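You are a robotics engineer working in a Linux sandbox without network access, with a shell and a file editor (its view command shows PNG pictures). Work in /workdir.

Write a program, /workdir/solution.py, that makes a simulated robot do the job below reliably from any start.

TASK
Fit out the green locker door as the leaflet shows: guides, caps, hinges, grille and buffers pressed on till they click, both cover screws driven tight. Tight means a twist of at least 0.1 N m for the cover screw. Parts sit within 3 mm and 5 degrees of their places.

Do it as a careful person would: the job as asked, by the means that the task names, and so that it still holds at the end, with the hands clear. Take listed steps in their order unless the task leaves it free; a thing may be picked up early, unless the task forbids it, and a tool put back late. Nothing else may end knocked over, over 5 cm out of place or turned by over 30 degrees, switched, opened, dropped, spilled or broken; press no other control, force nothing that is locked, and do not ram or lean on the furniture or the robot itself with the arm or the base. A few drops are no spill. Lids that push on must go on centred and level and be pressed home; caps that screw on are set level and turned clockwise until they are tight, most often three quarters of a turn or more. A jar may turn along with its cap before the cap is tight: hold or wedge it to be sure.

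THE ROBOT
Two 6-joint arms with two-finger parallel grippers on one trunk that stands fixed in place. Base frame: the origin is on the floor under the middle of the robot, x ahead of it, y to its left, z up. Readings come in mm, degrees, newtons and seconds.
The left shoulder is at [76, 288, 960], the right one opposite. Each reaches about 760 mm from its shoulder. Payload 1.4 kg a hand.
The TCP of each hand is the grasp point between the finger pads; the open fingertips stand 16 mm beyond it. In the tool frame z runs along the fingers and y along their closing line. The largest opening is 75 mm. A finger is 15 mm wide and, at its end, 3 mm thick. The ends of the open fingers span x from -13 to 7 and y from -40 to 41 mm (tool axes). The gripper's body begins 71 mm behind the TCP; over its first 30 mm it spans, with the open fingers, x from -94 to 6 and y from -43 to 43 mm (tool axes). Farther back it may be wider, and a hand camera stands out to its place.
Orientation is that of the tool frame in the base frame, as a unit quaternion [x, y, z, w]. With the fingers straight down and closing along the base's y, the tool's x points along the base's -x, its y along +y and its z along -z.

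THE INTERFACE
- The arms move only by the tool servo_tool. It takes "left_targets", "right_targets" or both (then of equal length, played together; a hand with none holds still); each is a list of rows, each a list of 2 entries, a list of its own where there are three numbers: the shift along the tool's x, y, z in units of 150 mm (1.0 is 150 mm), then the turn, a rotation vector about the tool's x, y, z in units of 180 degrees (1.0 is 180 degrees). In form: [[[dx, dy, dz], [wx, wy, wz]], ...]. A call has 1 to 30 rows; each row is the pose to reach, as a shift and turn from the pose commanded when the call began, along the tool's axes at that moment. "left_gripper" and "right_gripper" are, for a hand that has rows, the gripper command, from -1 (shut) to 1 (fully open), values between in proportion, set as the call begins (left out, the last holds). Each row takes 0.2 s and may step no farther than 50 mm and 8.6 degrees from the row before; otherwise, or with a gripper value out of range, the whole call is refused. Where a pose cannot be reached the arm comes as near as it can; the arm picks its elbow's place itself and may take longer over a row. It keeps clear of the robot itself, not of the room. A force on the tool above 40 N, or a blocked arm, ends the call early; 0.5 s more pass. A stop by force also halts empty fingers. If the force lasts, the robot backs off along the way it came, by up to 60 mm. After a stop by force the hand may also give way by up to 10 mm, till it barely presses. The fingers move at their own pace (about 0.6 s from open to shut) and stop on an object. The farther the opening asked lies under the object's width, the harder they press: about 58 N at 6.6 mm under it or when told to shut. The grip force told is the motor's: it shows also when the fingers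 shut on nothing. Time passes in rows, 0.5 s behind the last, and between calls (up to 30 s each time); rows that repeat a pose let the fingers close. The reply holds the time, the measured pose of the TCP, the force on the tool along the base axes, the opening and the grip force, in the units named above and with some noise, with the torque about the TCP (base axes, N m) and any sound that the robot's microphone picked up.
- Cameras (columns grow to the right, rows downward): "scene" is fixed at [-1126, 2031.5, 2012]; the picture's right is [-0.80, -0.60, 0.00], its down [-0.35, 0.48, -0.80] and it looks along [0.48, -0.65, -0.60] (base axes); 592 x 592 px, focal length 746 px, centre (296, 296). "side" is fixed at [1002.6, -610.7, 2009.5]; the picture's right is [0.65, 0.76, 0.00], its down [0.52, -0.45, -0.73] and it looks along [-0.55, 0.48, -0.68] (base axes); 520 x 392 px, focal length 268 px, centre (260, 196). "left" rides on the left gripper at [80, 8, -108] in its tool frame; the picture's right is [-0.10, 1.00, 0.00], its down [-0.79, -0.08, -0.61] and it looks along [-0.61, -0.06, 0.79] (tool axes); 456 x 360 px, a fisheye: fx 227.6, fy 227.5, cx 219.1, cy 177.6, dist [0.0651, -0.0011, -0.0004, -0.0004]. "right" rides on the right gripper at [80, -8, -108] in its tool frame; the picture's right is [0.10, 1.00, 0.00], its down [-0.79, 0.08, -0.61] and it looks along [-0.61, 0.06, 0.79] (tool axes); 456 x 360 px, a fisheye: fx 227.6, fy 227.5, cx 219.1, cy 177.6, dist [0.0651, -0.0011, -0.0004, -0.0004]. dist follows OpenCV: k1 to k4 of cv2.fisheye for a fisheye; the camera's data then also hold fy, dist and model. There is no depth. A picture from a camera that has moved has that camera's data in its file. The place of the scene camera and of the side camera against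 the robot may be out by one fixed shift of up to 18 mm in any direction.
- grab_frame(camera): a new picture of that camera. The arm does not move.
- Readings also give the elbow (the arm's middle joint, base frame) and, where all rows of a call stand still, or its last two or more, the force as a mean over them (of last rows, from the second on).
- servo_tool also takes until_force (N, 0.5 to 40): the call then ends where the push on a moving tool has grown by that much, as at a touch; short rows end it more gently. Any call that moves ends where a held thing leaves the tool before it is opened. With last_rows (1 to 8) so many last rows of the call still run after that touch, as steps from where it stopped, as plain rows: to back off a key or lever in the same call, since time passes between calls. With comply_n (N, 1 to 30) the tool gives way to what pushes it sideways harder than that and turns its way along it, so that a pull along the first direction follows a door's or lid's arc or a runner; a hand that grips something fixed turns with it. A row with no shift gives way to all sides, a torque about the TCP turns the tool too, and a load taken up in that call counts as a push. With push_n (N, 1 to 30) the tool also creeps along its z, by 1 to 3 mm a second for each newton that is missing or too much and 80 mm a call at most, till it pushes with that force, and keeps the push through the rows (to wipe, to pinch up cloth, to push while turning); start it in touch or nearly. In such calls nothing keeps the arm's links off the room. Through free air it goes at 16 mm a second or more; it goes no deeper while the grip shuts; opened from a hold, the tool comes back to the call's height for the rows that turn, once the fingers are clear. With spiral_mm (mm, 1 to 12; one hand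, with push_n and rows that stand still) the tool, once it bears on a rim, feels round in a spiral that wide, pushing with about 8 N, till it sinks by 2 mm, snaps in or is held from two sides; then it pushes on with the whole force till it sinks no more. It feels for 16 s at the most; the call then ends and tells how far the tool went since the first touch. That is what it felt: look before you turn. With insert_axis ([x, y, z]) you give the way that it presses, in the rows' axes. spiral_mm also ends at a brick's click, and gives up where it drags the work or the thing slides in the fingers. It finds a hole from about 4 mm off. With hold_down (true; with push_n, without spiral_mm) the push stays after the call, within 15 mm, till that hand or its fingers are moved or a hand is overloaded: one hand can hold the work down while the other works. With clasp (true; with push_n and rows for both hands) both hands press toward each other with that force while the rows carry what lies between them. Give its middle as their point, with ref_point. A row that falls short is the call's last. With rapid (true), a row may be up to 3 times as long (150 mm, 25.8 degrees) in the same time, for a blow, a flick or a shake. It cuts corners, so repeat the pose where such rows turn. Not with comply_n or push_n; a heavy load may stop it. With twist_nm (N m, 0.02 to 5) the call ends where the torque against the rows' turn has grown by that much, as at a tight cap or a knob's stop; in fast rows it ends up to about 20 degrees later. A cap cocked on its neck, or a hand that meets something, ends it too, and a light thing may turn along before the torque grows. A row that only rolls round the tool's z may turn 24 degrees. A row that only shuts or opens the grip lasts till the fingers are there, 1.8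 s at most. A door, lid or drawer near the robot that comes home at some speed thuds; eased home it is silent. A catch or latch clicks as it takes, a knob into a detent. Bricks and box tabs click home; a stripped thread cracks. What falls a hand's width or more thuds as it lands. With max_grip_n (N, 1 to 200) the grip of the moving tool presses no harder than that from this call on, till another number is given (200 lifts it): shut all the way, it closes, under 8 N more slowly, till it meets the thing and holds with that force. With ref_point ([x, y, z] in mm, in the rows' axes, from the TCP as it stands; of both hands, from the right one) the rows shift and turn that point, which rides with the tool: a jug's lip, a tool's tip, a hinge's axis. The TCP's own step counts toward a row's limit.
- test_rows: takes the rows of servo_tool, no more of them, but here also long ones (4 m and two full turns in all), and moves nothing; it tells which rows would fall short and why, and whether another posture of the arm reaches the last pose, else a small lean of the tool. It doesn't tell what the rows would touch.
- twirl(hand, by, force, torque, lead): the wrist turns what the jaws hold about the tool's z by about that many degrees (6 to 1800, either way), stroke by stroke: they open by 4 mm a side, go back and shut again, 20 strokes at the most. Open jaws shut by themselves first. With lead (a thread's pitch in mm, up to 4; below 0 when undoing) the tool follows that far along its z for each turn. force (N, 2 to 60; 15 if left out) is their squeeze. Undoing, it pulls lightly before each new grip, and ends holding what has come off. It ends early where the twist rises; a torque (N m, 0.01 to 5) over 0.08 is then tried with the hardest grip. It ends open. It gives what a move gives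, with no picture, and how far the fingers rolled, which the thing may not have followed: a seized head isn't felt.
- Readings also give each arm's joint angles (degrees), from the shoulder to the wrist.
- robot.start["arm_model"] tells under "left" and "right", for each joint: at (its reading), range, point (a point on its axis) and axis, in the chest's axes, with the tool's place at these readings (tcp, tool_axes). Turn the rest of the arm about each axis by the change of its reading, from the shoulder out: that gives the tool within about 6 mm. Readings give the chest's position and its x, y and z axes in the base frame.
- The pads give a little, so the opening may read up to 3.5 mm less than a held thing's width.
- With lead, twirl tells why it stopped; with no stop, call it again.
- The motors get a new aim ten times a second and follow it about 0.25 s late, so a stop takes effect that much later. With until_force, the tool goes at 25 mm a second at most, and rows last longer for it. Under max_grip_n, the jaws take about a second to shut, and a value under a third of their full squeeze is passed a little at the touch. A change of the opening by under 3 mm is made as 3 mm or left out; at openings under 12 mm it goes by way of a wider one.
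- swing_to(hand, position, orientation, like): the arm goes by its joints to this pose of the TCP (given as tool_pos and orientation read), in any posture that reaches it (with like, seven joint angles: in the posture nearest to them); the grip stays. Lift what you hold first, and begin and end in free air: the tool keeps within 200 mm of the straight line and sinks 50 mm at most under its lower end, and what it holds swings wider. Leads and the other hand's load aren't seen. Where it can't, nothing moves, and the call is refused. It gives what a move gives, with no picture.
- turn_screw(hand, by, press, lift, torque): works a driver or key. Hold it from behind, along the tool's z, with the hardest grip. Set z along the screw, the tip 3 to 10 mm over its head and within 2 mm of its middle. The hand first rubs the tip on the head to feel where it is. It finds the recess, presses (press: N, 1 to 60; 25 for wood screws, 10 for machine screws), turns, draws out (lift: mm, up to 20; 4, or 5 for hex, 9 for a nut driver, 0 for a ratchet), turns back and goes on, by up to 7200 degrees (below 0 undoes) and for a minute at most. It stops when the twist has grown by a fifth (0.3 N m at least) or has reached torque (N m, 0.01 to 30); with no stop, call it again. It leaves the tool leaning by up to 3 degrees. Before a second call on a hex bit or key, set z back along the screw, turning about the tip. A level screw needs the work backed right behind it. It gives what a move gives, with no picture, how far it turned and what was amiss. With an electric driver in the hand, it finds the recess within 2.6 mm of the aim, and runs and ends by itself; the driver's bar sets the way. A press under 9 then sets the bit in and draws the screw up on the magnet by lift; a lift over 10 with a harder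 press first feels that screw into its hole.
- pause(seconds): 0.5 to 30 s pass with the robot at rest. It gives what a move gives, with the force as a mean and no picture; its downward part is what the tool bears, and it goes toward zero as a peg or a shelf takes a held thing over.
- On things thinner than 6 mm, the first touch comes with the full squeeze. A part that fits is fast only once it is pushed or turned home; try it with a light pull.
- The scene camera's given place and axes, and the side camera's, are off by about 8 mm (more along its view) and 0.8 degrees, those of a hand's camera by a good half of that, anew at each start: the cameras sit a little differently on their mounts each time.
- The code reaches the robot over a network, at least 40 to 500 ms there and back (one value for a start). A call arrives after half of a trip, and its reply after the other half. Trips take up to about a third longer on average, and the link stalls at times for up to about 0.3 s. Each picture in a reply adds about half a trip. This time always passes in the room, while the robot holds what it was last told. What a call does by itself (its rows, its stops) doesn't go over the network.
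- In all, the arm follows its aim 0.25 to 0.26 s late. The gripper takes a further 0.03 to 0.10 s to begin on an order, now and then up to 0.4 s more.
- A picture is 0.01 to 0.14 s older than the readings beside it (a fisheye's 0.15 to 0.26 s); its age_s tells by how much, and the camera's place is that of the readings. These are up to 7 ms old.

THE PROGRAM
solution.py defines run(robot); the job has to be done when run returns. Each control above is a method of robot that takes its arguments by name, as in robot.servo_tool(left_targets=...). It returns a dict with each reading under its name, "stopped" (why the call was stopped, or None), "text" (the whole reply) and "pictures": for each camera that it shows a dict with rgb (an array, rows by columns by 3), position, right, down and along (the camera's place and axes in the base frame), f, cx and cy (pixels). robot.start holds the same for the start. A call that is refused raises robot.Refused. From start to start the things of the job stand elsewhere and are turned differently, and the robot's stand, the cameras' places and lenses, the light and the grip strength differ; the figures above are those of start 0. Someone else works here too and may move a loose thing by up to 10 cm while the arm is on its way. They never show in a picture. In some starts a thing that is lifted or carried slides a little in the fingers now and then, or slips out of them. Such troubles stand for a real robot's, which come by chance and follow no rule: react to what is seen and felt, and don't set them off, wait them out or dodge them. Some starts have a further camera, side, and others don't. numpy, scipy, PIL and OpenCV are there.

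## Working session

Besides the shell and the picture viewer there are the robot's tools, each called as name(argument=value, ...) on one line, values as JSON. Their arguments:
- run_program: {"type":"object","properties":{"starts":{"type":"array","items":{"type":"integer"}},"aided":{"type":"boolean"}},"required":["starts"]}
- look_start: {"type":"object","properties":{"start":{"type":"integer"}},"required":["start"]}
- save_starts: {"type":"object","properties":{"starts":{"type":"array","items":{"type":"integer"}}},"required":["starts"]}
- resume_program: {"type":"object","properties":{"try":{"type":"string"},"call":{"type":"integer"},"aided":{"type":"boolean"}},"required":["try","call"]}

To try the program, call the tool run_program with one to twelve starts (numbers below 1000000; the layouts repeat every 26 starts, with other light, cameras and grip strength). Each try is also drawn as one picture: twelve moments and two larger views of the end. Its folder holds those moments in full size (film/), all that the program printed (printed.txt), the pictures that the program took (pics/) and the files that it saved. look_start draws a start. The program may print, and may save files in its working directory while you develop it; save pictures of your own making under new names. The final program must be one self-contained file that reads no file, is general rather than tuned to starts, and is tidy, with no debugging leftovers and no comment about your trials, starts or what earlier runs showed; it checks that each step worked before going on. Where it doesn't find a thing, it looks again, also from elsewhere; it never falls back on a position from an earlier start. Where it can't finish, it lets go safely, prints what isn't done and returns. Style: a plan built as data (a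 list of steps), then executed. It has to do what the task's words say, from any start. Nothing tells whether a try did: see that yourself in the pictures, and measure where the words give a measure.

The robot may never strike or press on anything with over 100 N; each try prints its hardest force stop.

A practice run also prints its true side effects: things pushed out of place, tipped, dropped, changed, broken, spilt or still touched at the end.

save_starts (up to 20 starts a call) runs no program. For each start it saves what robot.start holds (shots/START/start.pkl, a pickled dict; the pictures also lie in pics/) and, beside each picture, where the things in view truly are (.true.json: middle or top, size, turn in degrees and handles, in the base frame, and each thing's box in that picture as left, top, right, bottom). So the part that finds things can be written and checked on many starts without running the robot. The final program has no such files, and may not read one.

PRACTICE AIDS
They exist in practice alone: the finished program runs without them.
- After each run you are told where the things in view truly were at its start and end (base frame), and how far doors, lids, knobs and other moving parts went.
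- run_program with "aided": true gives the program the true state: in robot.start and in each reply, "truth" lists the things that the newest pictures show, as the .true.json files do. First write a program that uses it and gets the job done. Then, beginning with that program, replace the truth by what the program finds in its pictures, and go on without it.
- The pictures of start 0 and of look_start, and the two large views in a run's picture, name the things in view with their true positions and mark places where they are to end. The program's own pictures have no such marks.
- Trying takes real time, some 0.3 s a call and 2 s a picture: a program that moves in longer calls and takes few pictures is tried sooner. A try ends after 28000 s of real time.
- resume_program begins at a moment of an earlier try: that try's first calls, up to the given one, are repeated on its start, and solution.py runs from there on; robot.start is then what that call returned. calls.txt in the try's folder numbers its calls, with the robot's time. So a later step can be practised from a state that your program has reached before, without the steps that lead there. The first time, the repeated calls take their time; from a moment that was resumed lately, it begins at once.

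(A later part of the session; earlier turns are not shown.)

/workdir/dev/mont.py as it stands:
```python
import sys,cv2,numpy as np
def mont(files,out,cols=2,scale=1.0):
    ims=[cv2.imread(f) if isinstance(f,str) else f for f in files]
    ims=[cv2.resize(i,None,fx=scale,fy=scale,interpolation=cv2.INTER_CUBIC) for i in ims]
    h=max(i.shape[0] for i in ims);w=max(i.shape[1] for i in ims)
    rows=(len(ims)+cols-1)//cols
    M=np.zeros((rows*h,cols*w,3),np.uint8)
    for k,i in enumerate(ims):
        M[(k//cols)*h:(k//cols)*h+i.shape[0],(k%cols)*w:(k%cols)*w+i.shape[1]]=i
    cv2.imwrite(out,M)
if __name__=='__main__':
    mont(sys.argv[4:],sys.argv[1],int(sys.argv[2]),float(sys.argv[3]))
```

View /workdir/v/a.png

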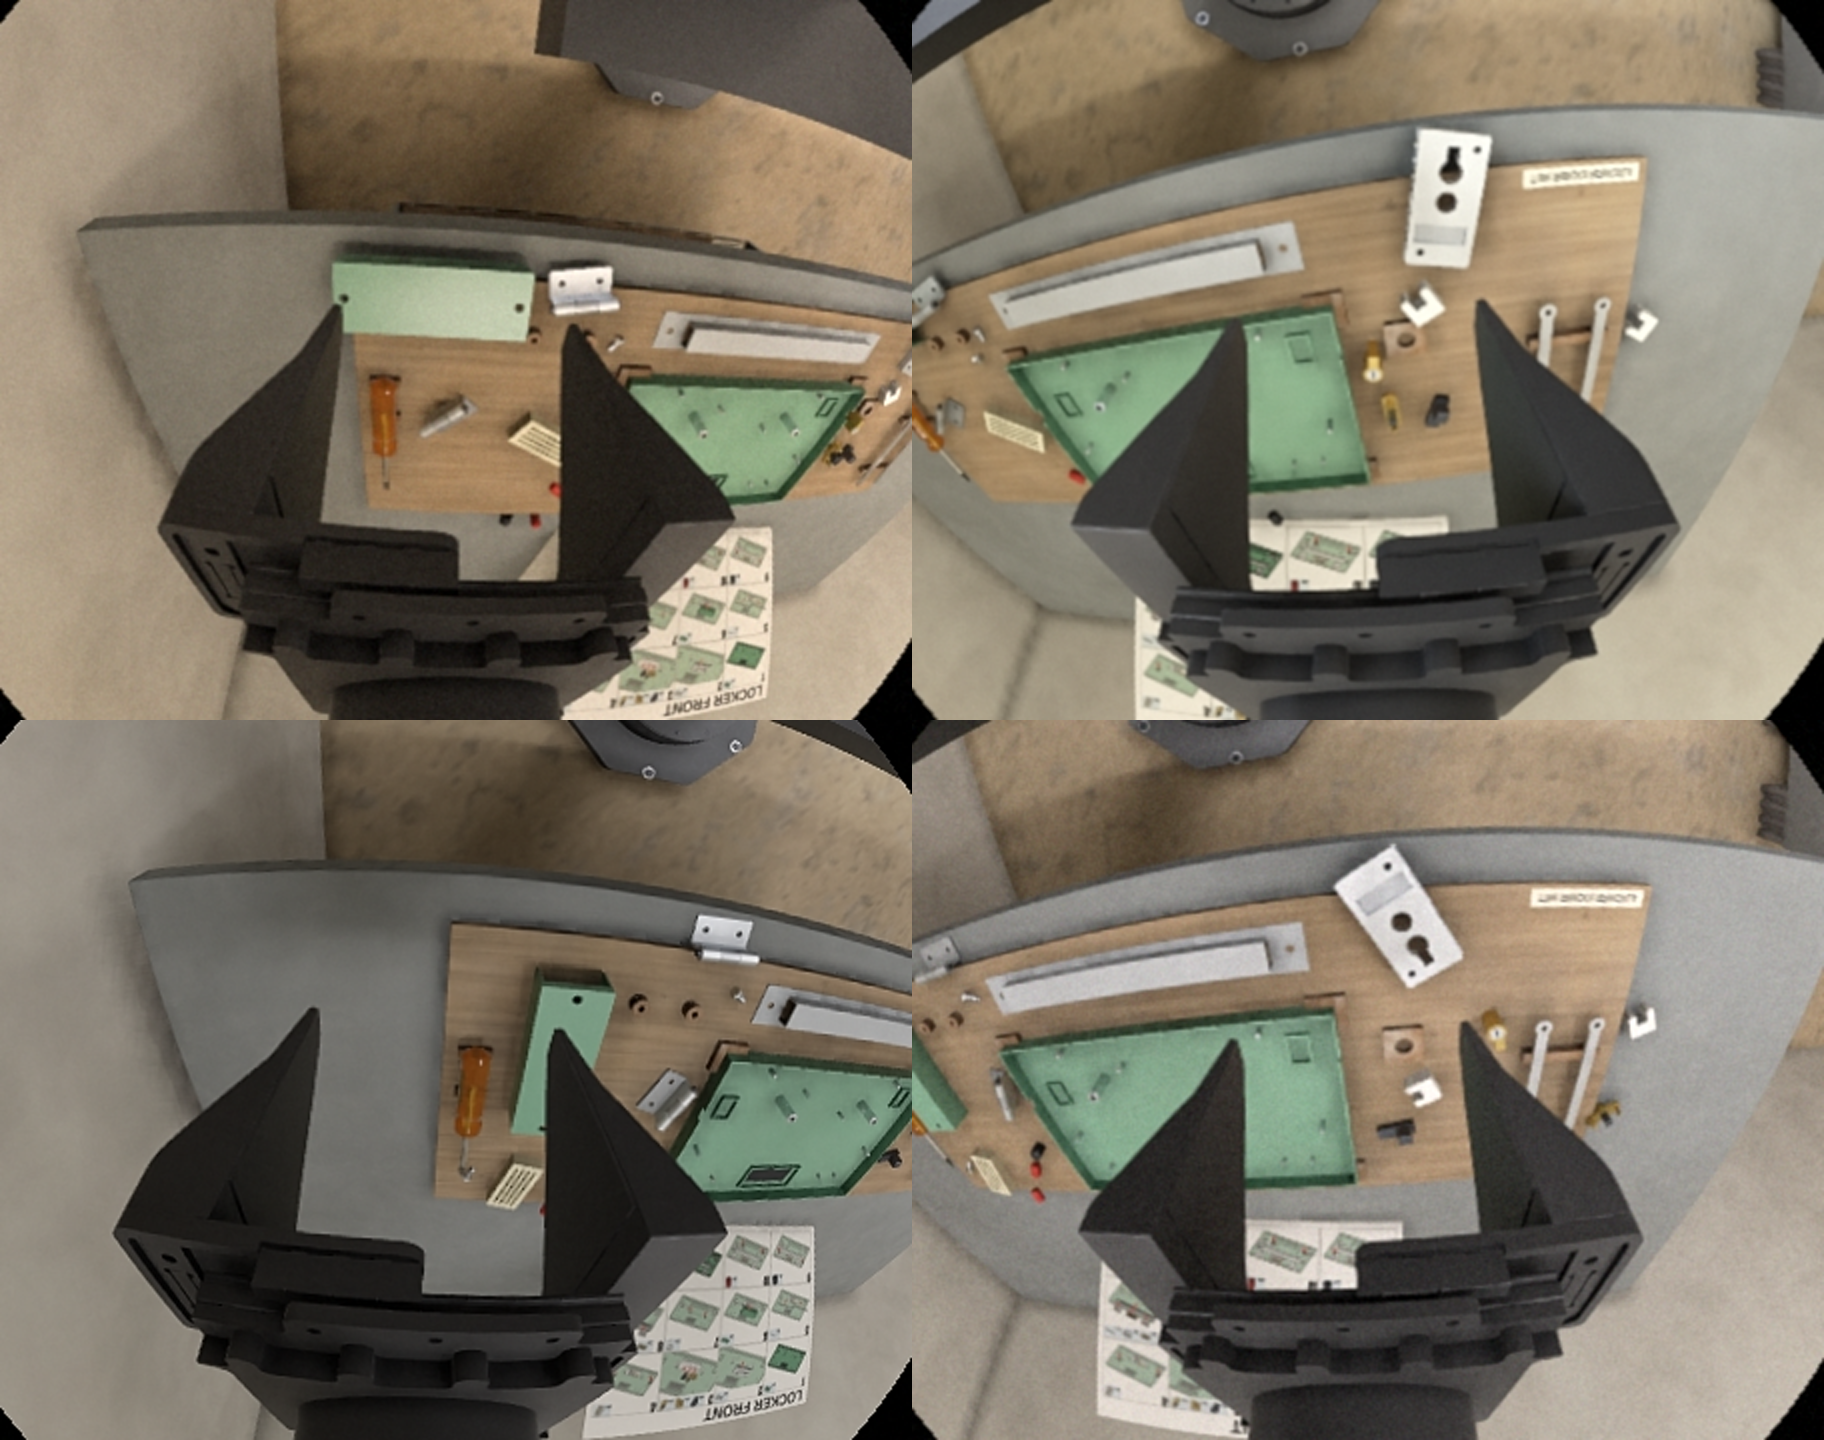

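```bash
cd /workdir; cat > solution.py <<'E'
import numpy as np, os, pickle, sys, time
from scipy.spatial.transform import Rotation as Rot
def Rdown(yaw=0,pitch=0):
    return Rot.from_euler('z',yaw,degrees=True).as_matrix()@Rot.from_euler('y',-pitch,degrees=True).as_matrix()@np.diag([-1.,1,-1])
class B:
    def __init__(s,robot): s.r=robot; s.last=robot.start; s.log=[]
    def pose(s,h): return np.array(s.last[h+'_tool_pos']),Rot.from_quat(s.last[h+'_orientation']).as_matrix()
    def go(s,h,p,R,**kw):
        p0,R0=s.pose(h)
        d=R0.T@(np.array(p)-p0); w=Rot.from_matrix(R0.T@R).as_rotvec(degrees=True)
        n=int(max(1,np.ceil(np.linalg.norm(d)/35),np.ceil(np.linalg.norm(w)/8)))
        rows=[[list(d*(i+1)/n/150),list(w*(i+1)/n/180)] for i in range(n)]
        rows.append(rows[-1])
        s.last=s.r.servo_tool(**{h+'_targets':rows},**kw)
        print(h,p,'->',s.last[h+'_tool_pos'],s.last['stopped'],list(s.last['pictures']))
        return s.last
    def pic(s,h):
        r=s.r.grab_frame(camera=h); s.log.append(r); return r
def run(robot):
    print(os.getcwd(),os.listdir('.'),os.path.exists('/workdir/dev'),sys.version,os.cpu_count(),dir(robot))
    b=B(robot)
    r=b.go('left',[450,-30,930],Rdown(0,50)); print(r['text']); print(r.keys())
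    r=b.pic('left'); print(r['text'])
    for y in (20,-60,-140):
        b.go('left',[620,y,950],Rdown(0,75)); b.pic('left')
    for y in (-140,-60,20):
        b.go('left',[660,y,900],Rdown(0,75)); b.pic('left')
    b.go('left',[450,100,950],Rdown(0,30)); b.pic('left')
    pickle.dump(b.log,open('log.pkl','wb'))
E
```

```text
(no output)
```

run_program(starts=[0], aided=true)

```text
start 0: the program ran to its end; ended at 13 s after 16 calls; force stops 0; side effects: none; picture: runs/004_start0/film.png
truly, at the start (base frame, mm): lock case middle [354.0, 146.0, 757.0], turned -13.0 degrees; latch follower middle [545.0, 84.0, 766.0], turned -88.0 degrees; profile barrel middle [482.0, 75.0, 765.0], turned -8.0 degrees; dead bolt middle [560.0, 127.0, 764.0], turned -110.0 degrees; flat latch rod middle [540.0, 225.0, 766.0], turned 0.0 degrees; flat latch rod middle [540.0, 275.0, 766.0], turned 0.0 degrees; green lock cover middle [349.0, -482.0, 762.0], turned -90.0 degrees; door stiffener middle [373.0, -120.0, 760.0], turned -90.0 degrees; rod guide middle [493.0, 329.0, 748.0], turned 72.0 degrees; push cap middle [730.0, -86.0, 748.0], turned 99.0 degrees; door buffer middle [691.0, -327.0, 751.0], turned -7.0 degrees; clip-on hinge middle [334.0, -360.0, 765.0], turned -80.0 degrees; cover screw middle [390.0, -314.0, 756.0], turned -70.0 degrees; rod guide middle [435.0, 121.0, 760.0], turned 31.0 degrees; door buffer middle [609.0, -318.0, 759.0], turned 138.0 degrees; clip-on hinge middle [487.0, -459.0, 765.0], turned 134.0 degrees
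truly, at the end (base frame, mm): lock case middle [354.0, 146.0, 757.0], turned -13.0 degrees; latch follower middle [545.0, 84.0, 766.0], turned -88.0 degrees; profile barrel middle [482.0, 75.0, 765.0], turned -8.0 degrees; dead bolt middle [560.0, 127.0, 764.0], turned -110.0 degrees; flat latch rod middle [540.0, 225.0, 766.0], turned 0.0 degrees; flat latch rod middle [540.0, 275.0, 766.0], turned 0.0 degrees; green lock cover middle [349.0, -482.0, 762.0], turned -90.0 degrees; door stiffener middle [373.0, -120.0, 760.0], turned -90.0 degrees; rod guide middle [493.0, 329.0, 748.0], turned 72.0 degrees; push cap middle [730.0, -86.0, 748.0], turned 99.0 degrees; door buffer middle [691.0, -327.0, 751.0], turned -7.0 degrees; clip-on hinge middle [334.0, -360.0, 765.0], turned -80.0 degrees; cover screw middle [390.0, -314.0, 756.0], turned -70.0 degrees; rod guide middle [435.0, 121.0, 760.0], turned 31.0 degrees; push cap middle [694.0, -366.0, 748.0], turned 84.0 degrees; door buffer middle [609.0, -318.0, 759.0], turned 138.0 degrees
/workdir/runs/004_start0 ['.link', 'solution.py', 'printed.txt', 'pics'] True 3.13.15 (main, Aug  5 2026, 12:25:43) [GCC 15.3.0] 2 ['Refused', '__class__', '__delattr__', '__dict__', '__dir__', '__doc__', '__eq__', '__firstlineno__', '__format__', '__ge__', '__getattr__', '__getattribute__', '__getstate__', '__gt__', '__hash__', '__init__', '__init_subclass__', '__le__', '__lt__', '__module__', '__ne__', '__new__', '__reduce__', '__reduce_ex__', '__repr__', '__setattr__', '__sizeof__', '__static_attributes__', '__str__', '__subclasshook__', '__weakref__', '_answer', '_n', 'start']
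left [450, -30, 930] -> [445.6, -31.1, 927.8] None []
time_s: 2.2
left_tool_pos: [445.6, -31.1, 927.8]
left_orientation: [-0.001, 0.91, -0.002, 0.414]
left_contact_force: [-1.2, 1.4, 1.9]
left_ft_torque: [-0.02, 0.12, 0.0]
left_finger_gap: 74.9
left_grip_force: 0.1
left_joint angles: [48.8, 29.3, 0.0, 88.4, 25.0, 124.4, 37.0]
left_elbow: [158.0, 188.0, 1190.0]
right_tool_pos: [249.1, -474.1, 967.3]
right_orientation: [0.003, 1.0, -0.002, -0.001]
right_contact_force: [0.3, -0.2, 1.0]
right_ft_torque: [0.02, 0.02, 0.03]
right_finger_gap: 74.9
right_grip_force: 0.1
right_joint angles: [-36.7, 4.2, 0.0, 103.1, 72.6, 90.2, -36.3]
right_elbow: [91.1, -323.1, 1223.0]
left joints allow a turn about the tool's z of: [160.0, -80.0]
chest position: [0.0, -0.1, 960.0]
chest axes: [[1.0, 0.0, 0.0], [0.0, 1.0, 0.0], [0.0, 0.0, 1.0]]
dict_keys(['stopped', 'text', 'time_s', 'left_tool_pos', 'left_orientation', 'left_contact_force', 'left_ft_torque', 'left_finger_gap', 'left_grip_force', 'left_joint angles', 'left_elbow', 'right_tool_pos', 'right_orientation', 'right_contact_force', 'right_ft_torque', 'right_finger_gap', 'right_grip_force', 'right_joint angles', 'right_elbow', "left joints allow a turn about the tool's z of", 'chest position', 'chest axes', 'truth', 'pictures'])
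taken
left [620, 20, 950] -> [620.5, 26.5, 955.8] None []
left [620, -60, 950] -> [621.4, -67.8, 954.8] None []
left [620, -140, 950] -> [623.8, -132.6, 951.7] None []
left [660, -140, 900] -> [622.6, -128.1, 944.5] None []
left [660, -60, 900] -> [658.0, -59.0, 889.4] None []
left [660, 20, 900] -> [660.7, 22.3, 899.9] None []
left [450, 100, 950] -> [452.3, 102.9, 951.7] None []
```

```bash
cd /workdir; ls -la runs/004_start0 runs/004_start0/*/; cat runs/004_start0/calls.txt | cut -c1-200; python3 dev/mont.py v/a.png 3 1.4 runs/004_start0/pics/*left.png
```

```text
runs/004_start0:
total 4704
drwxr-xr-x 4 agent agent    4096 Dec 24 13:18 .
drwxr-xr-x 4 agent agent    4096 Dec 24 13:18 ..
-rw-r--r-- 1 agent agent     315 Jan  1  1970 calls.txt
drwxr-xr-x 2 agent agent    4096 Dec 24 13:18 film
-rw-r--r-- 1 agent agent  820071 Jan  1  1970 film.png
-rw-r--r-- 1 agent agent 3962275 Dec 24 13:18 log.pkl
drwxr-xr-x 2 agent agent    4096 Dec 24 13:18 pics
-rw-r--r-- 1 agent agent    2255 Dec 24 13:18 printed.txt
-rw-r--r-- 1 agent agent    1541 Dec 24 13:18 solution.py

runs/004_start0/film/:
total 2312
drwxr-xr-x 2 agent agent   4096 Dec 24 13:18 .
drwxr-xr-x 4 agent agent   4096 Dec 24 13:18 ..
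-rw-r--r-- 1 agent agent 203257 Jan  1  1970 00_0s.png
-rw-r--r-- 1 agent agent 203257 Jan  1  1970 01_0s.png
-rw-r--r-- 1 agent agent 189327 Jan  1  1970 02_6s.png
-rw-r--r-- 1 agent agent 189327 Jan  1  1970 03_6s.png
-rw-r--r-- 1 agent agent 189327 Jan  1  1970 04_6s.png
-rw-r--r-- 1 agent agent 189327 Jan  1  1970 05_6s.png
-rw-r--r-- 1 agent agent 189642 Jan  1  1970 06_11s.png
-rw-r--r-- 1 agent agent 189642 Jan  1  1970 07_11s.png
-rw-r--r-- 1 agent agent 189642 Jan  1  1970 08_11s.png
-rw-r--r-- 1 agent agent 189642 Jan  1  1970 09_11s.png
-rw-r--r-- 1 agent agent 203386 Jan  1  1970 10_13s.png
-rw-r--r-- 1 agent agent 203386 Jan  1  1970 11_13s.png

runs/004_start0/pics/:
total 3012
drwxr-xr-x 2 agent agent   4096 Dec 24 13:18 .
drwxr-xr-x 4 agent agent   4096 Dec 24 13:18 ..
-rw-r--r-- 1 agent agent    274 Jan  1  1970 000_left.json
-rw-r--r-- 1 agent agent 211384 Jan  1  1970 000_left.png
-rw-r--r-- 1 agent agent    272 Jan  1  1970 000_right.json
-rw-r--r-- 1 agent agent 245397 Jan  1  1970 000_right.png
-rw-r--r-- 1 agent agent    200 Jan  1  1970 000_scene.json
-rw-r--r-- 1 agent agent 539004 Jan  1  1970 000_scene.png
-rw-r--r-- 1 agent agent    196 Jan  1  1970 000_side.json
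-rw-r--r-- 1 agent agent 292609 Jan  1  1970 000_side.png
-rw-r--r-- 1 agent agent    272 Jan  1  1970 002_left.json
-rw-r--r-- 1 agent agent 214288 Jan  1  1970 002_left.png
-rw-r--r-- 1 agent agent    272 Jan  1  1970 004_left.json
-rw-r--r-- 1 agent agent 211133 Jan  1  1970 004_left.png
-rw-r--r-- 1 agent agent    272 Jan  1  1970 007_left.json
-rw-r--r-- 1 agent agent 210831 Jan  1  1970 007_left.png
-rw-r--r-- 1 agent agent    274 Jan  1  1970 009_left.json
-rw-r--r-- 1 agent agent 212411 Jan  1  1970 009_left.png
-rw-r--r-- 1 agent agent    275 Jan  1  1970 011_left.json
-rw-r--r-- 1 agent agent 214532 Jan  1  1970 011_left.png
-rw-r--r-- 1 agent agent    269 Jan  1  1970 013_left.json
-rw-r--r-- 1 agent agent 223258 Jan  1  1970 013_left.png
-rw-r--r-- 1 agent agent    271 Jan  1  1970 016_left.json
-rw-r--r-- 1 agent agent 214751 Jan  1  1970 016_left.png
-rw-r--r-- 1 agent agent    274 Jan  1  1970 018_left.json
-rw-r--r-- 1 agent agent 213525 Jan  1  1970 018_left.png
1 2.2 s servo_tool
2 2.2 s grab_frame
3 4.2 s servo_tool
4 4.4 s grab_frame
5 5.8 s servo_tool
6 5.9 s grab_frame
7 7.1 s servo_tool
8 7.2 s grab_frame
9 8.0 s servo_tool
10 8.0 s grab_frame
11 9.5 s servo_tool
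12 9.5 s grab_frame
13 10.9 s servo_tool
14 11.0 s grab_frame
15 13.2 s servo_tool
16 13.3 s grab_frame
```

View /workdir/v/a.png

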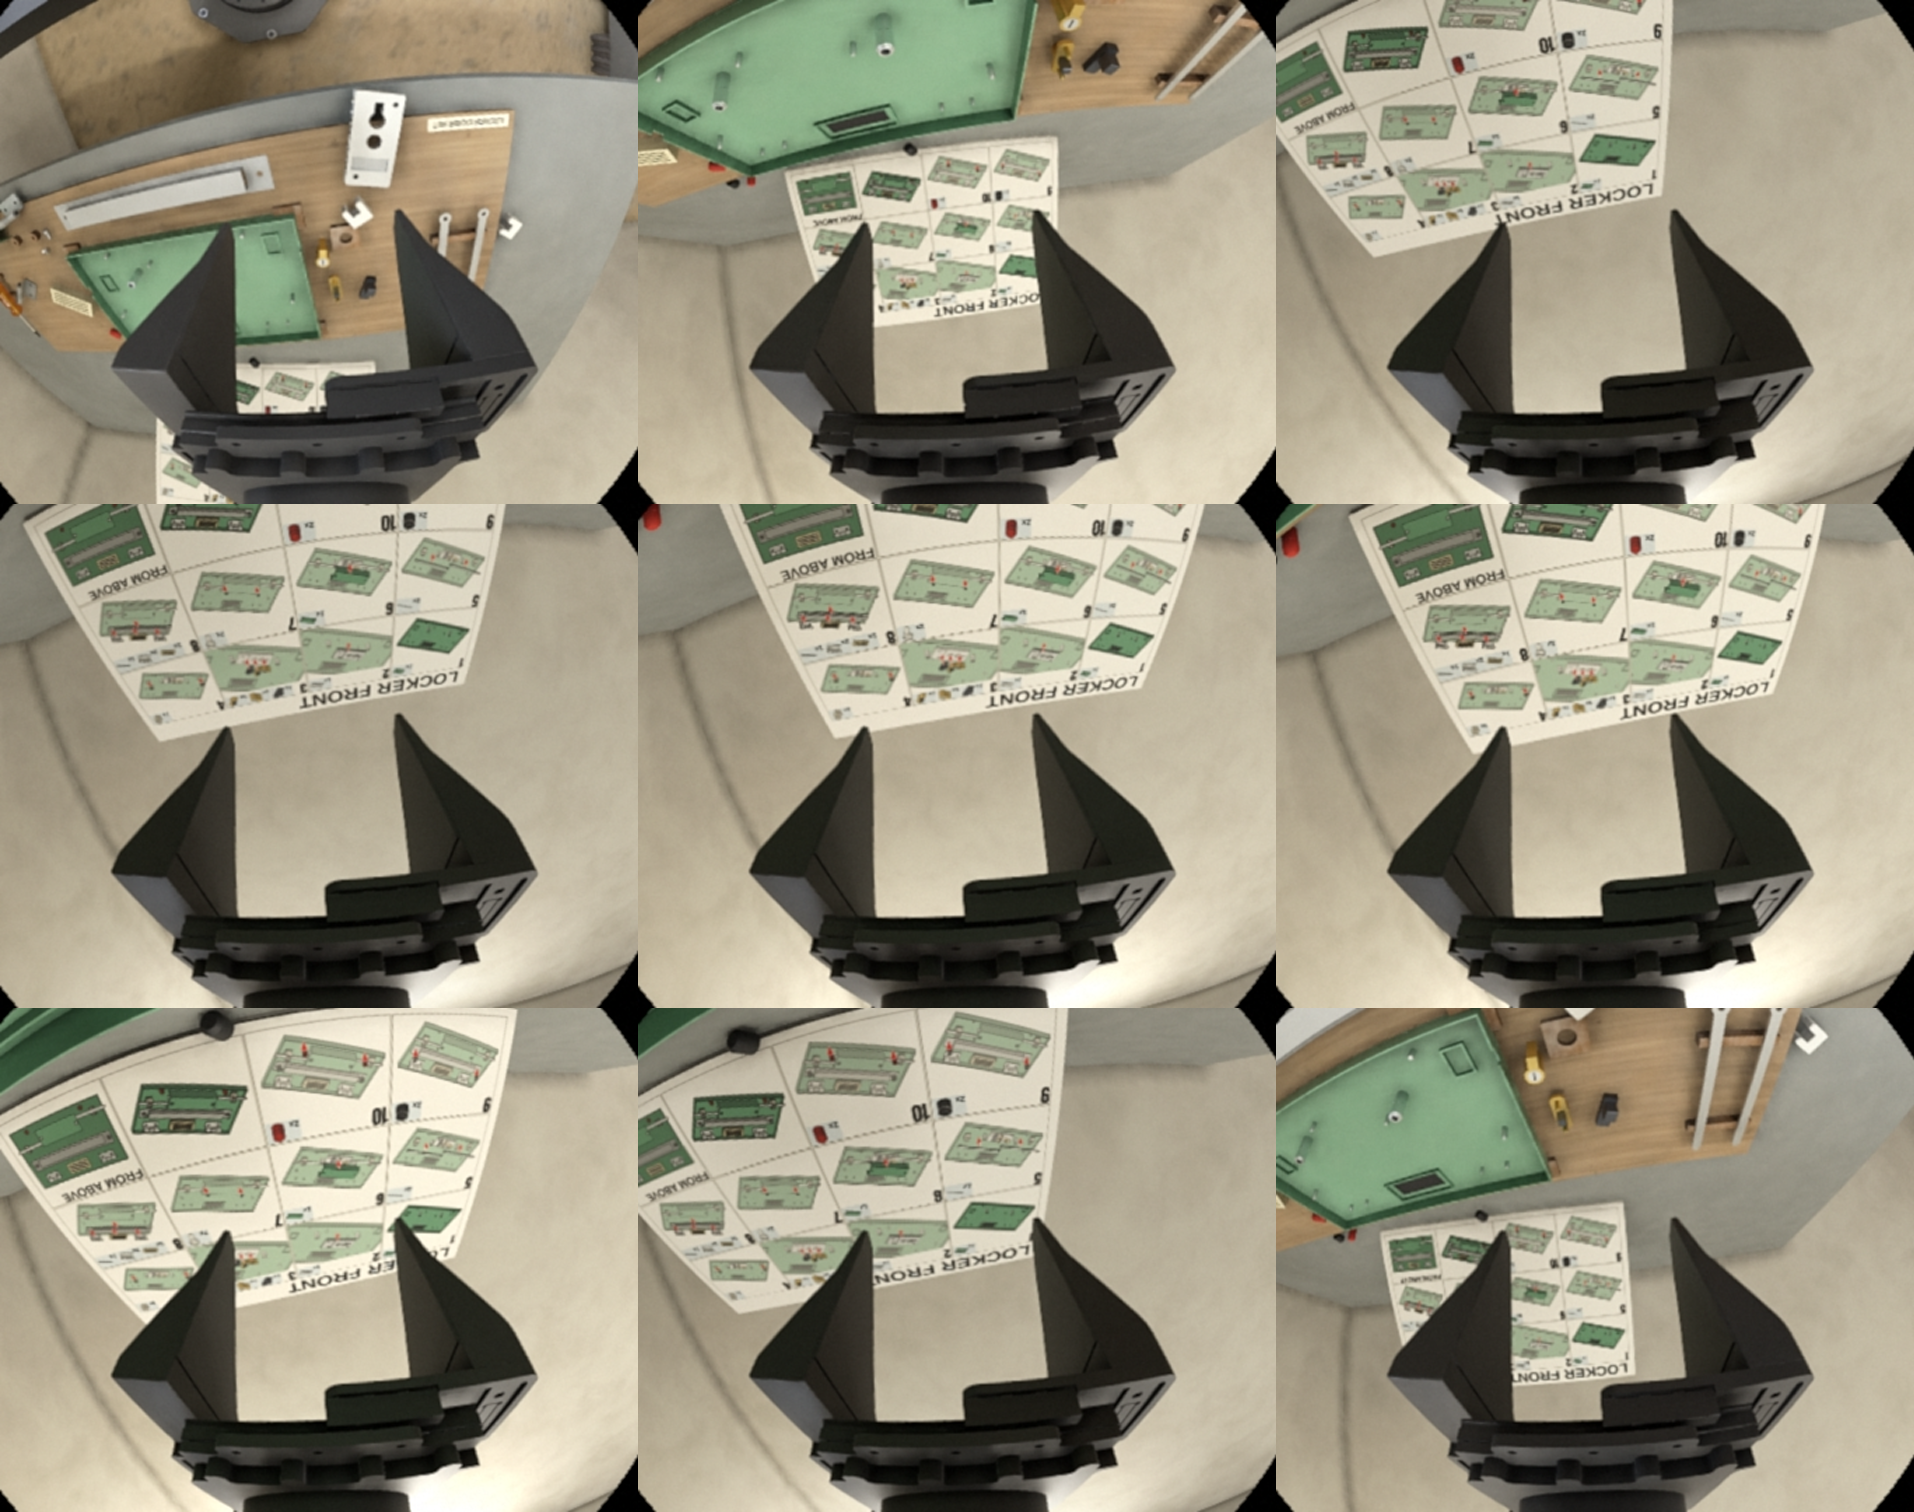

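View /workdir/runs/004_start0/film.png

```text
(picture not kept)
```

```bash
cd /workdir; cat > dev/cam.py <<'E'
import numpy as np, cv2, json, pickle
def load(png):
    c=json.load(open(png[:-4]+'.json')); c={k:(np.array(v) if isinstance(v,list) else v) for k,v in c.items()}
    c['rgb']=cv2.imread(png)[:,:,::-1].copy(); return c
def axes(c): return np.array([c['right'],c['down'],c['along']])
def proj(c,P):
    q=(np.asarray(P,float)-c['position'])@axes(c).T
    if 'dist' in c:
        r=np.hypot(q[...,0],q[...,1])+1e-9; t=np.arctan2(r,q[...,2]); k=c['dist']; t2=t*t
        d=t*(1+t2*(k[0]+t2*(k[1]+t2*(k[2]+t2*k[3]))))
        return np.stack([c['cx']+c['f']*d*q[...,0]/r,c['cy']+c['fy']*d*q[...,1]/r],-1)
    return np.stack([c['cx']+c['f']*q[...,0]/q[...,2],c['cy']+c['f']*q[...,1]/q[...,2]],-1)
def ray(c,uv):
    uv=np.asarray(uv,float); x=(uv[...,0]-c['cx'])/c['f']; y=(uv[...,1]-c['cy'])/c.get('fy',c['f'])
    if 'dist' in c:
        d=np.hypot(x,y)+1e-9; t=d.copy(); k=c['dist']
        for _ in range(10):
            t2=t*t; t=d/(1+t2*(k[0]+t2*(k[1]+t2*(k[2]+t2*k[3]))))
        q=np.stack([np.sin(t)*x/d,np.sin(t)*y/d,np.cos(t)],-1)
    else:
        q=np.stack([x,y,np.ones_like(x)],-1); q/=np.linalg.norm(q,axis=-1,keepdims=True)
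    return q@axes(c)
def onz(c,uv,z):
    r=ray(c,uv); return c['position']+r*((z-c['position'][2])/r[...,2])[...,None]
def tri(cs,uvs):
    A=np.zeros((3,3));b=np.zeros(3)
    for c,uv in zip(cs,uvs):
        r=ray(c,uv);M=np.eye(3)-np.outer(r,r);A+=M;b+=M@c['position']
    return np.linalg.solve(A,b)
def rect(c,o,ex,ey,w,h,s):
    u,v=np.meshgrid(np.arange(w)/s,np.arange(h)/s)
    P=np.array(o)+u[...,None]*np.array(ex)+v[...,None]*np.array(ey)
    m=proj(c,P).astype(np.float32)
    return cv2.remap(c['rgb'],m[...,0],m[...,1],cv2.INTER_CUBIC)
def save(f,im): cv2.imwrite(f,im[:,:,::-1] if im.ndim==3 else im)
E
python3 - <<'E'
import sys; sys.path.insert(0,'dev')
from cam import *
a=load('runs/004_start0/pics/002_left.png'); b=load('runs/004_start0/pics/018_left.png'); s=load('runs/004_start0/pics/000_scene.png')
k=1.4
print(onz(a,[(786-638)/k,171/k],740),onz(a,[(1057-638)/k,138/k],740))
print(tri([a,s],[[(875-638)/k,327/k],[251,47]]))
c=load('runs/004_start0/pics/004_left.png')
print(tri([c,s],[[(1374-1276)/k,257/k],[251,47]]),tri([c,s],[[(1662-1276)/k,195/k],[165,71]]))
E
```

```text
[ 838.22241695 -345.4610081   740.        ] [808.98949569 147.14103001 740.        ]
[ 746.85544339 -175.08189951 1041.31737792]
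[ 805.66034432 -255.66822587 1030.19780889] [ 904.3221263   118.90632695 1016.58064178]
```

```bash
cd /workdir; cat > dev/base0.py <<'E'
import numpy as np, os, pickle, sys, time
from scipy.spatial.transform import Rotation as Rot
def Rdown(yaw=0,pitch=0):
    return Rot.from_euler('z',yaw,degrees=True).as_matrix()@Rot.from_euler('y',-pitch,degrees=True).as_matrix()@np.diag([-1.,1,-1])
class B:
    def __init__(s,robot):
        s.r=robot; s.last=robot.start; s.log=[]
        s.cmd={h:s.pose(h) for h in('left','right')}
    def pose(s,h): return np.array(s.last[h+'_tool_pos']),Rot.from_quat(s.last[h+'_orientation']).as_matrix()
    def go(s,h,p,R,still=3,**kw):
        p0,R0=s.cmd[h]
        d=R0.T@(np.array(p)-p0); w=Rot.from_matrix(R0.T@R).as_rotvec(degrees=True)
        n=int(max(1,np.ceil(np.linalg.norm(d)/35),np.ceil(np.linalg.norm(w)/8)))
        rows=[[list(d*(i+1)/n/150),list(w*(i+1)/n/180)] for i in range(n)]
        rows+=[rows[-1]]*still
        s.last=s.r.servo_tool(**{h+'_targets':rows},**kw)
        s.cmd[h]=(np.array(p,float),R)
        pm,Rm=s.pose(h)
        print(h,p,'->',np.round(pm-p,1),np.round(Rot.from_matrix(Rm@R.T).as_rotvec(degrees=True),1),s.last['stopped'],s.last[h+'_contact_force'],s.last[h+'_joint angles'])
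        extra=[l for l in s.last['text'].split('\n') if not l.startswith(('left_','right_','chest','time_s','left joints','right joints'))]
        if extra: print('   ',extra)
        if np.linalg.norm(pm-p)>20: s.cmd[h]=(pm,Rm)
        return s.last
    def pic(s,h):
        r=s.r.grab_frame(camera=h); s.log.append((s.last,r)); return r
E
cat > solution.py <<'E'
import sys; sys.path.insert(0,'/workdir/dev')
from base0 import *
def run(robot):
    b=B(robot)
    b.go('left',[450,0,950],Rdown(0,50)); b.pic('left')
    b.go('left',[600,0,930],Rdown(0,60)); b.pic('left')
    for x,z in ((715,860),(745,930),(765,990)):
        for y in (40,-60):
            b.go('left',[x,y,z],Rdown(-10,60)); b.pic('left')
    b.go('left',[450,200,980],Rdown(0,30))
    b.go('right',[450,-250,950],Rdown(0,50)); b.pic('right')
    b.go('right',[600,-200,930],Rdown(0,60)); b.pic('right')
    for x,z in ((715,860),(745,930),(765,990)):
        for y in (-160,-260):
            b.go('right',[x,y,z],Rdown(0,60)); b.pic('right')
    b.go('right',[450,-300,980],Rdown(0,30))
    pickle.dump(b.log,open('log.pkl','wb'))
E
```

```text
(no output)
```

run_program(starts=[0], aided=true)

```text
start 0: the program ran to its end; ended at 33 s after 34 calls; force stops 0; side effects: none; picture: runs/005_start0/film.png
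truly, at the start (base frame, mm): lock case middle [354.0, 146.0, 757.0], turned -13.0 degrees; latch follower middle [545.0, 84.0, 766.0], turned -88.0 degrees; profile barrel middle [482.0, 75.0, 765.0], turned -8.0 degrees; dead bolt middle [560.0, 127.0, 764.0], turned -110.0 degrees; flat latch rod middle [540.0, 225.0, 766.0], turned 0.0 degrees; flat latch rod middle [540.0, 275.0, 766.0], turned 0.0 degrees; green lock cover middle [349.0, -482.0, 762.0], turned -90.0 degrees; door stiffener middle [373.0, -120.0, 760.0], turned -90.0 degrees; rod guide middle [493.0, 329.0, 748.0], turned 72.0 degrees; push cap middle [730.0, -86.0, 748.0], turned 99.0 degrees; door buffer middle [691.0, -327.0, 751.0], turned -7.0 degrees; clip-on hinge middle [334.0, -360.0, 765.0], turned -80.0 degrees; cover screw middle [390.0, -314.0, 756.0], turned -70.0 degrees; rod guide middle [435.0, 121.0, 760.0], turned 31.0 degrees; door buffer middle [609.0, -318.0, 759.0], turned 138.0 degrees; clip-on hinge middle [487.0, -459.0, 765.0], turned 134.0 degrees
truly, at the end (base frame, mm): lock case middle [354.0, 146.0, 757.0], turned -13.0 degrees; latch follower middle [545.0, 84.0, 766.0], turned -88.0 degrees; profile barrel middle [482.0, 75.0, 765.0], turned -8.0 degrees; dead bolt middle [560.0, 127.0, 764.0], turned -110.0 degrees; flat latch rod middle [540.0, 225.0, 766.0], turned 0.0 degrees; flat latch rod middle [540.0, 275.0, 766.0], turned 0.0 degrees; green lock cover middle [349.0, -482.0, 762.0], turned -90.0 degrees; door stiffener middle [373.0, -120.0, 760.0], turned -90.0 degrees; rod guide middle [493.0, 329.0, 748.0], turned 72.0 degrees; push cap middle [730.0, -86.0, 748.0], turned 99.0 degrees; door buffer middle [691.0, -327.0, 751.0], turned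 -7.0 degrees; clip-on hinge middle [334.0, -360.0, 765.0], turned -80.0 degrees; cover screw middle [390.0, -314.0, 756.0], turned -70.0 degrees; rod guide middle [435.0, 121.0, 760.0], turned 31.0 degrees; push cap middle [694.0, -366.0, 748.0], turned 84.0 degrees; door buffer middle [609.0, -318.0, 759.0], turned 138.0 degrees
-0.  -0.3 -0.3] None [0.7, -1.6, -3.8] [26.1, 82.3, 0.0, 14.8, 23.6, 103.7, 7.9]
    ['left hand out of reach, approached as far as the arm can: row 1 (row 1: the arm is stretched; short by 18.0 mm and 1.0 degrees)']
left [745, -60, 930] -> [-30.5  76.3 -65.5] [ 0.2  0.1 -0.5] None [2.1, -0.1, -3.7] [26.1, 82.5, 0.0, 14.5, 24.1, 103.7, 7.9]
    ['left hand out of reach, approached as far as the arm can: row 1 (row 1: the arm is stretched; short by 34.0 mm and 0.0 degrees)']
left [765, 40, 990] -> [ -50.4  -23.5 -122. ] [ 0.3 -0.1 -0.3] None [1.1, -1.4, -3.8] [26.1, 82.2, 0.0, 14.2, 24.5, 103.7, 7.9]
    ['left hand out of reach, approached as far as the arm can: row 1 (row 1: the arm is stretched; short by 28.0 mm and 0.0 degrees)']
left [765, -60, 990] -> [ -51.1   77.4 -122.1] [ 0.4  0.3 -0.3] None [1.7, -0.5, -3.9] [26.1, 82.3, 0.0, 14.0, 25.0, 103.7, 7.9]
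    ['left hand out of reach, approached as far as the arm can: row 1 (row 1: the arm is stretched; short by 30.0 mm and 0.0 degrees)']
left [450, 200, 980] -> [0.  0.  2.3] [-0.1 -0.7  0.2] None [1.6, -0.1, -1.7] [16.2, 10.6, 0.0, 94.9, 44.8, 98.2, 14.2]
right [450, -250, 950] -> [-1.5  0.6  0.5] [0.2 0.6 0.6] None [-1.9, 0.5, 2.9] [9.6, -4.2, 0.0, 127.1, 8.0, 96.8, 6.1]
right [600, -200, 930] -> [-3.  -1.3  0.2] [0.1 0.7 0.6] None [-7.4, -1.8, 0.9] [13.1, 26.0, 0.0, 102.6, -7.3, 100.7, 6.5]
right [715, -160, 860] -> [3.7 0.9 3.6] [ 0.3 -0.7  0.6] None [-12.9, -4.7, 0.6] [14.6, 59.5, 0.0, 61.3, -0.7, 102.0, 7.2]
right [715, -260, 860] -> [-1.7 -1.3 -4.9] [ 0.   1.1 -0.8] None [6.3, -0.2, -2.7] [4.3, 55.4, 0.0, 70.1, -4.2, 94.3, 2.6]
right [745, -160, 930] -> [1.9 0.9 7.6] [ 0.1 -0.9  0.5] None [-1.7, 0.1, 1.9] [13.9, 69.1, 0.0, 25.7, 25.0, 101.7, 6.7]
right [745, -260, 930] -> [-2.5 -3.2 -8.7] [ 0.   1.2 -0.8] None [5.9, 0.0, -1.7] [3.8, 60.0, 0.0, 45.7, 15.5, 93.8, 2.4]
right [765, -160, 990] -> [ -5.4 -53.6 -17.9] [ 0.5 -3.4  0.8] None [-4.0, -0.8, 1.7] [8.3, 70.6, 0.0, 16.7, 29.6, 96.5, 3.7]
    ['right hand out of reach, approached as far as the arm can: row 2 (row 2: the arm is stretched; short by 8.0 mm and 0.0 degrees)']
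right [765, -260, 990] -> [-14.6  39.8 -39.5] [-0.2  1.1  0.1] None [6.1, 1.0, -1.4] [8.0, 70.7, 0.0, 18.1, 32.5, 96.8, 3.8]
    ['right hand out of reach, approached as far as the arm can: row 1 (row 1: the arm is stretched; short by 21.0 mm and 2.0 degrees)']
right [450, -300, 980] -> [3.6 4.2 4. ] [ 0.  -1.5 -0.5] None [4.2, 0.7, 0.8] [0.8, 7.3, 0.0, 98.6, 42.6, 90.7, 1.1]
```

```bash
cd /workdir; ls runs/005_start0/pics/*.png; python3 - <<'E'
import sys,glob; sys.path.insert(0,'dev')
from mont import *
fs=sorted(glob.glob('runs/005_start0/pics/*t.png'))[2:]
ims=[cv2.imread(f)[::-1,::-1].copy() for f in fs]
sel=[1,2,9,10,11,12,13,14,15]
mont([ims[i] for i in sel],'v/a.png',3,1.4)
print([fs[i] for i in sel])
E
```

```text
runs/005_start0/pics/000_left.png
runs/005_start0/pics/000_right.png
runs/005_start0/pics/000_scene.png
runs/005_start0/pics/000_side.png
runs/005_start0/pics/002_left.png
runs/005_start0/pics/004_left.png
runs/005_start0/pics/007_left.png
runs/005_start0/pics/009_left.png
runs/005_start0/pics/011_left.png
runs/005_start0/pics/013_left.png
runs/005_start0/pics/015_left.png
runs/005_start0/pics/017_left.png
runs/005_start0/pics/021_right.png
runs/005_start0/pics/024_right.png
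runs/005_start0/pics/026_right.png
runs/005_start0/pics/028_right.png
runs/005_start0/pics/031_right.png
runs/005_start0/pics/033_right.png
runs/005_start0/pics/035_right.png
runs/005_start0/pics/037_right.png
['runs/005_start0/pics/004_left.png', 'runs/005_start0/pics/007_left.png', 'runs/005_start0/pics/024_right.png', 'runs/005_start0/pics/026_right.png', 'runs/005_start0/pics/028_right.png', 'runs/005_start0/pics/031_right.png', 'runs/005_start0/pics/033_right.png', 'runs/005_start0/pics/035_right.png', 'runs/005_start0/pics/037_right.png']
```

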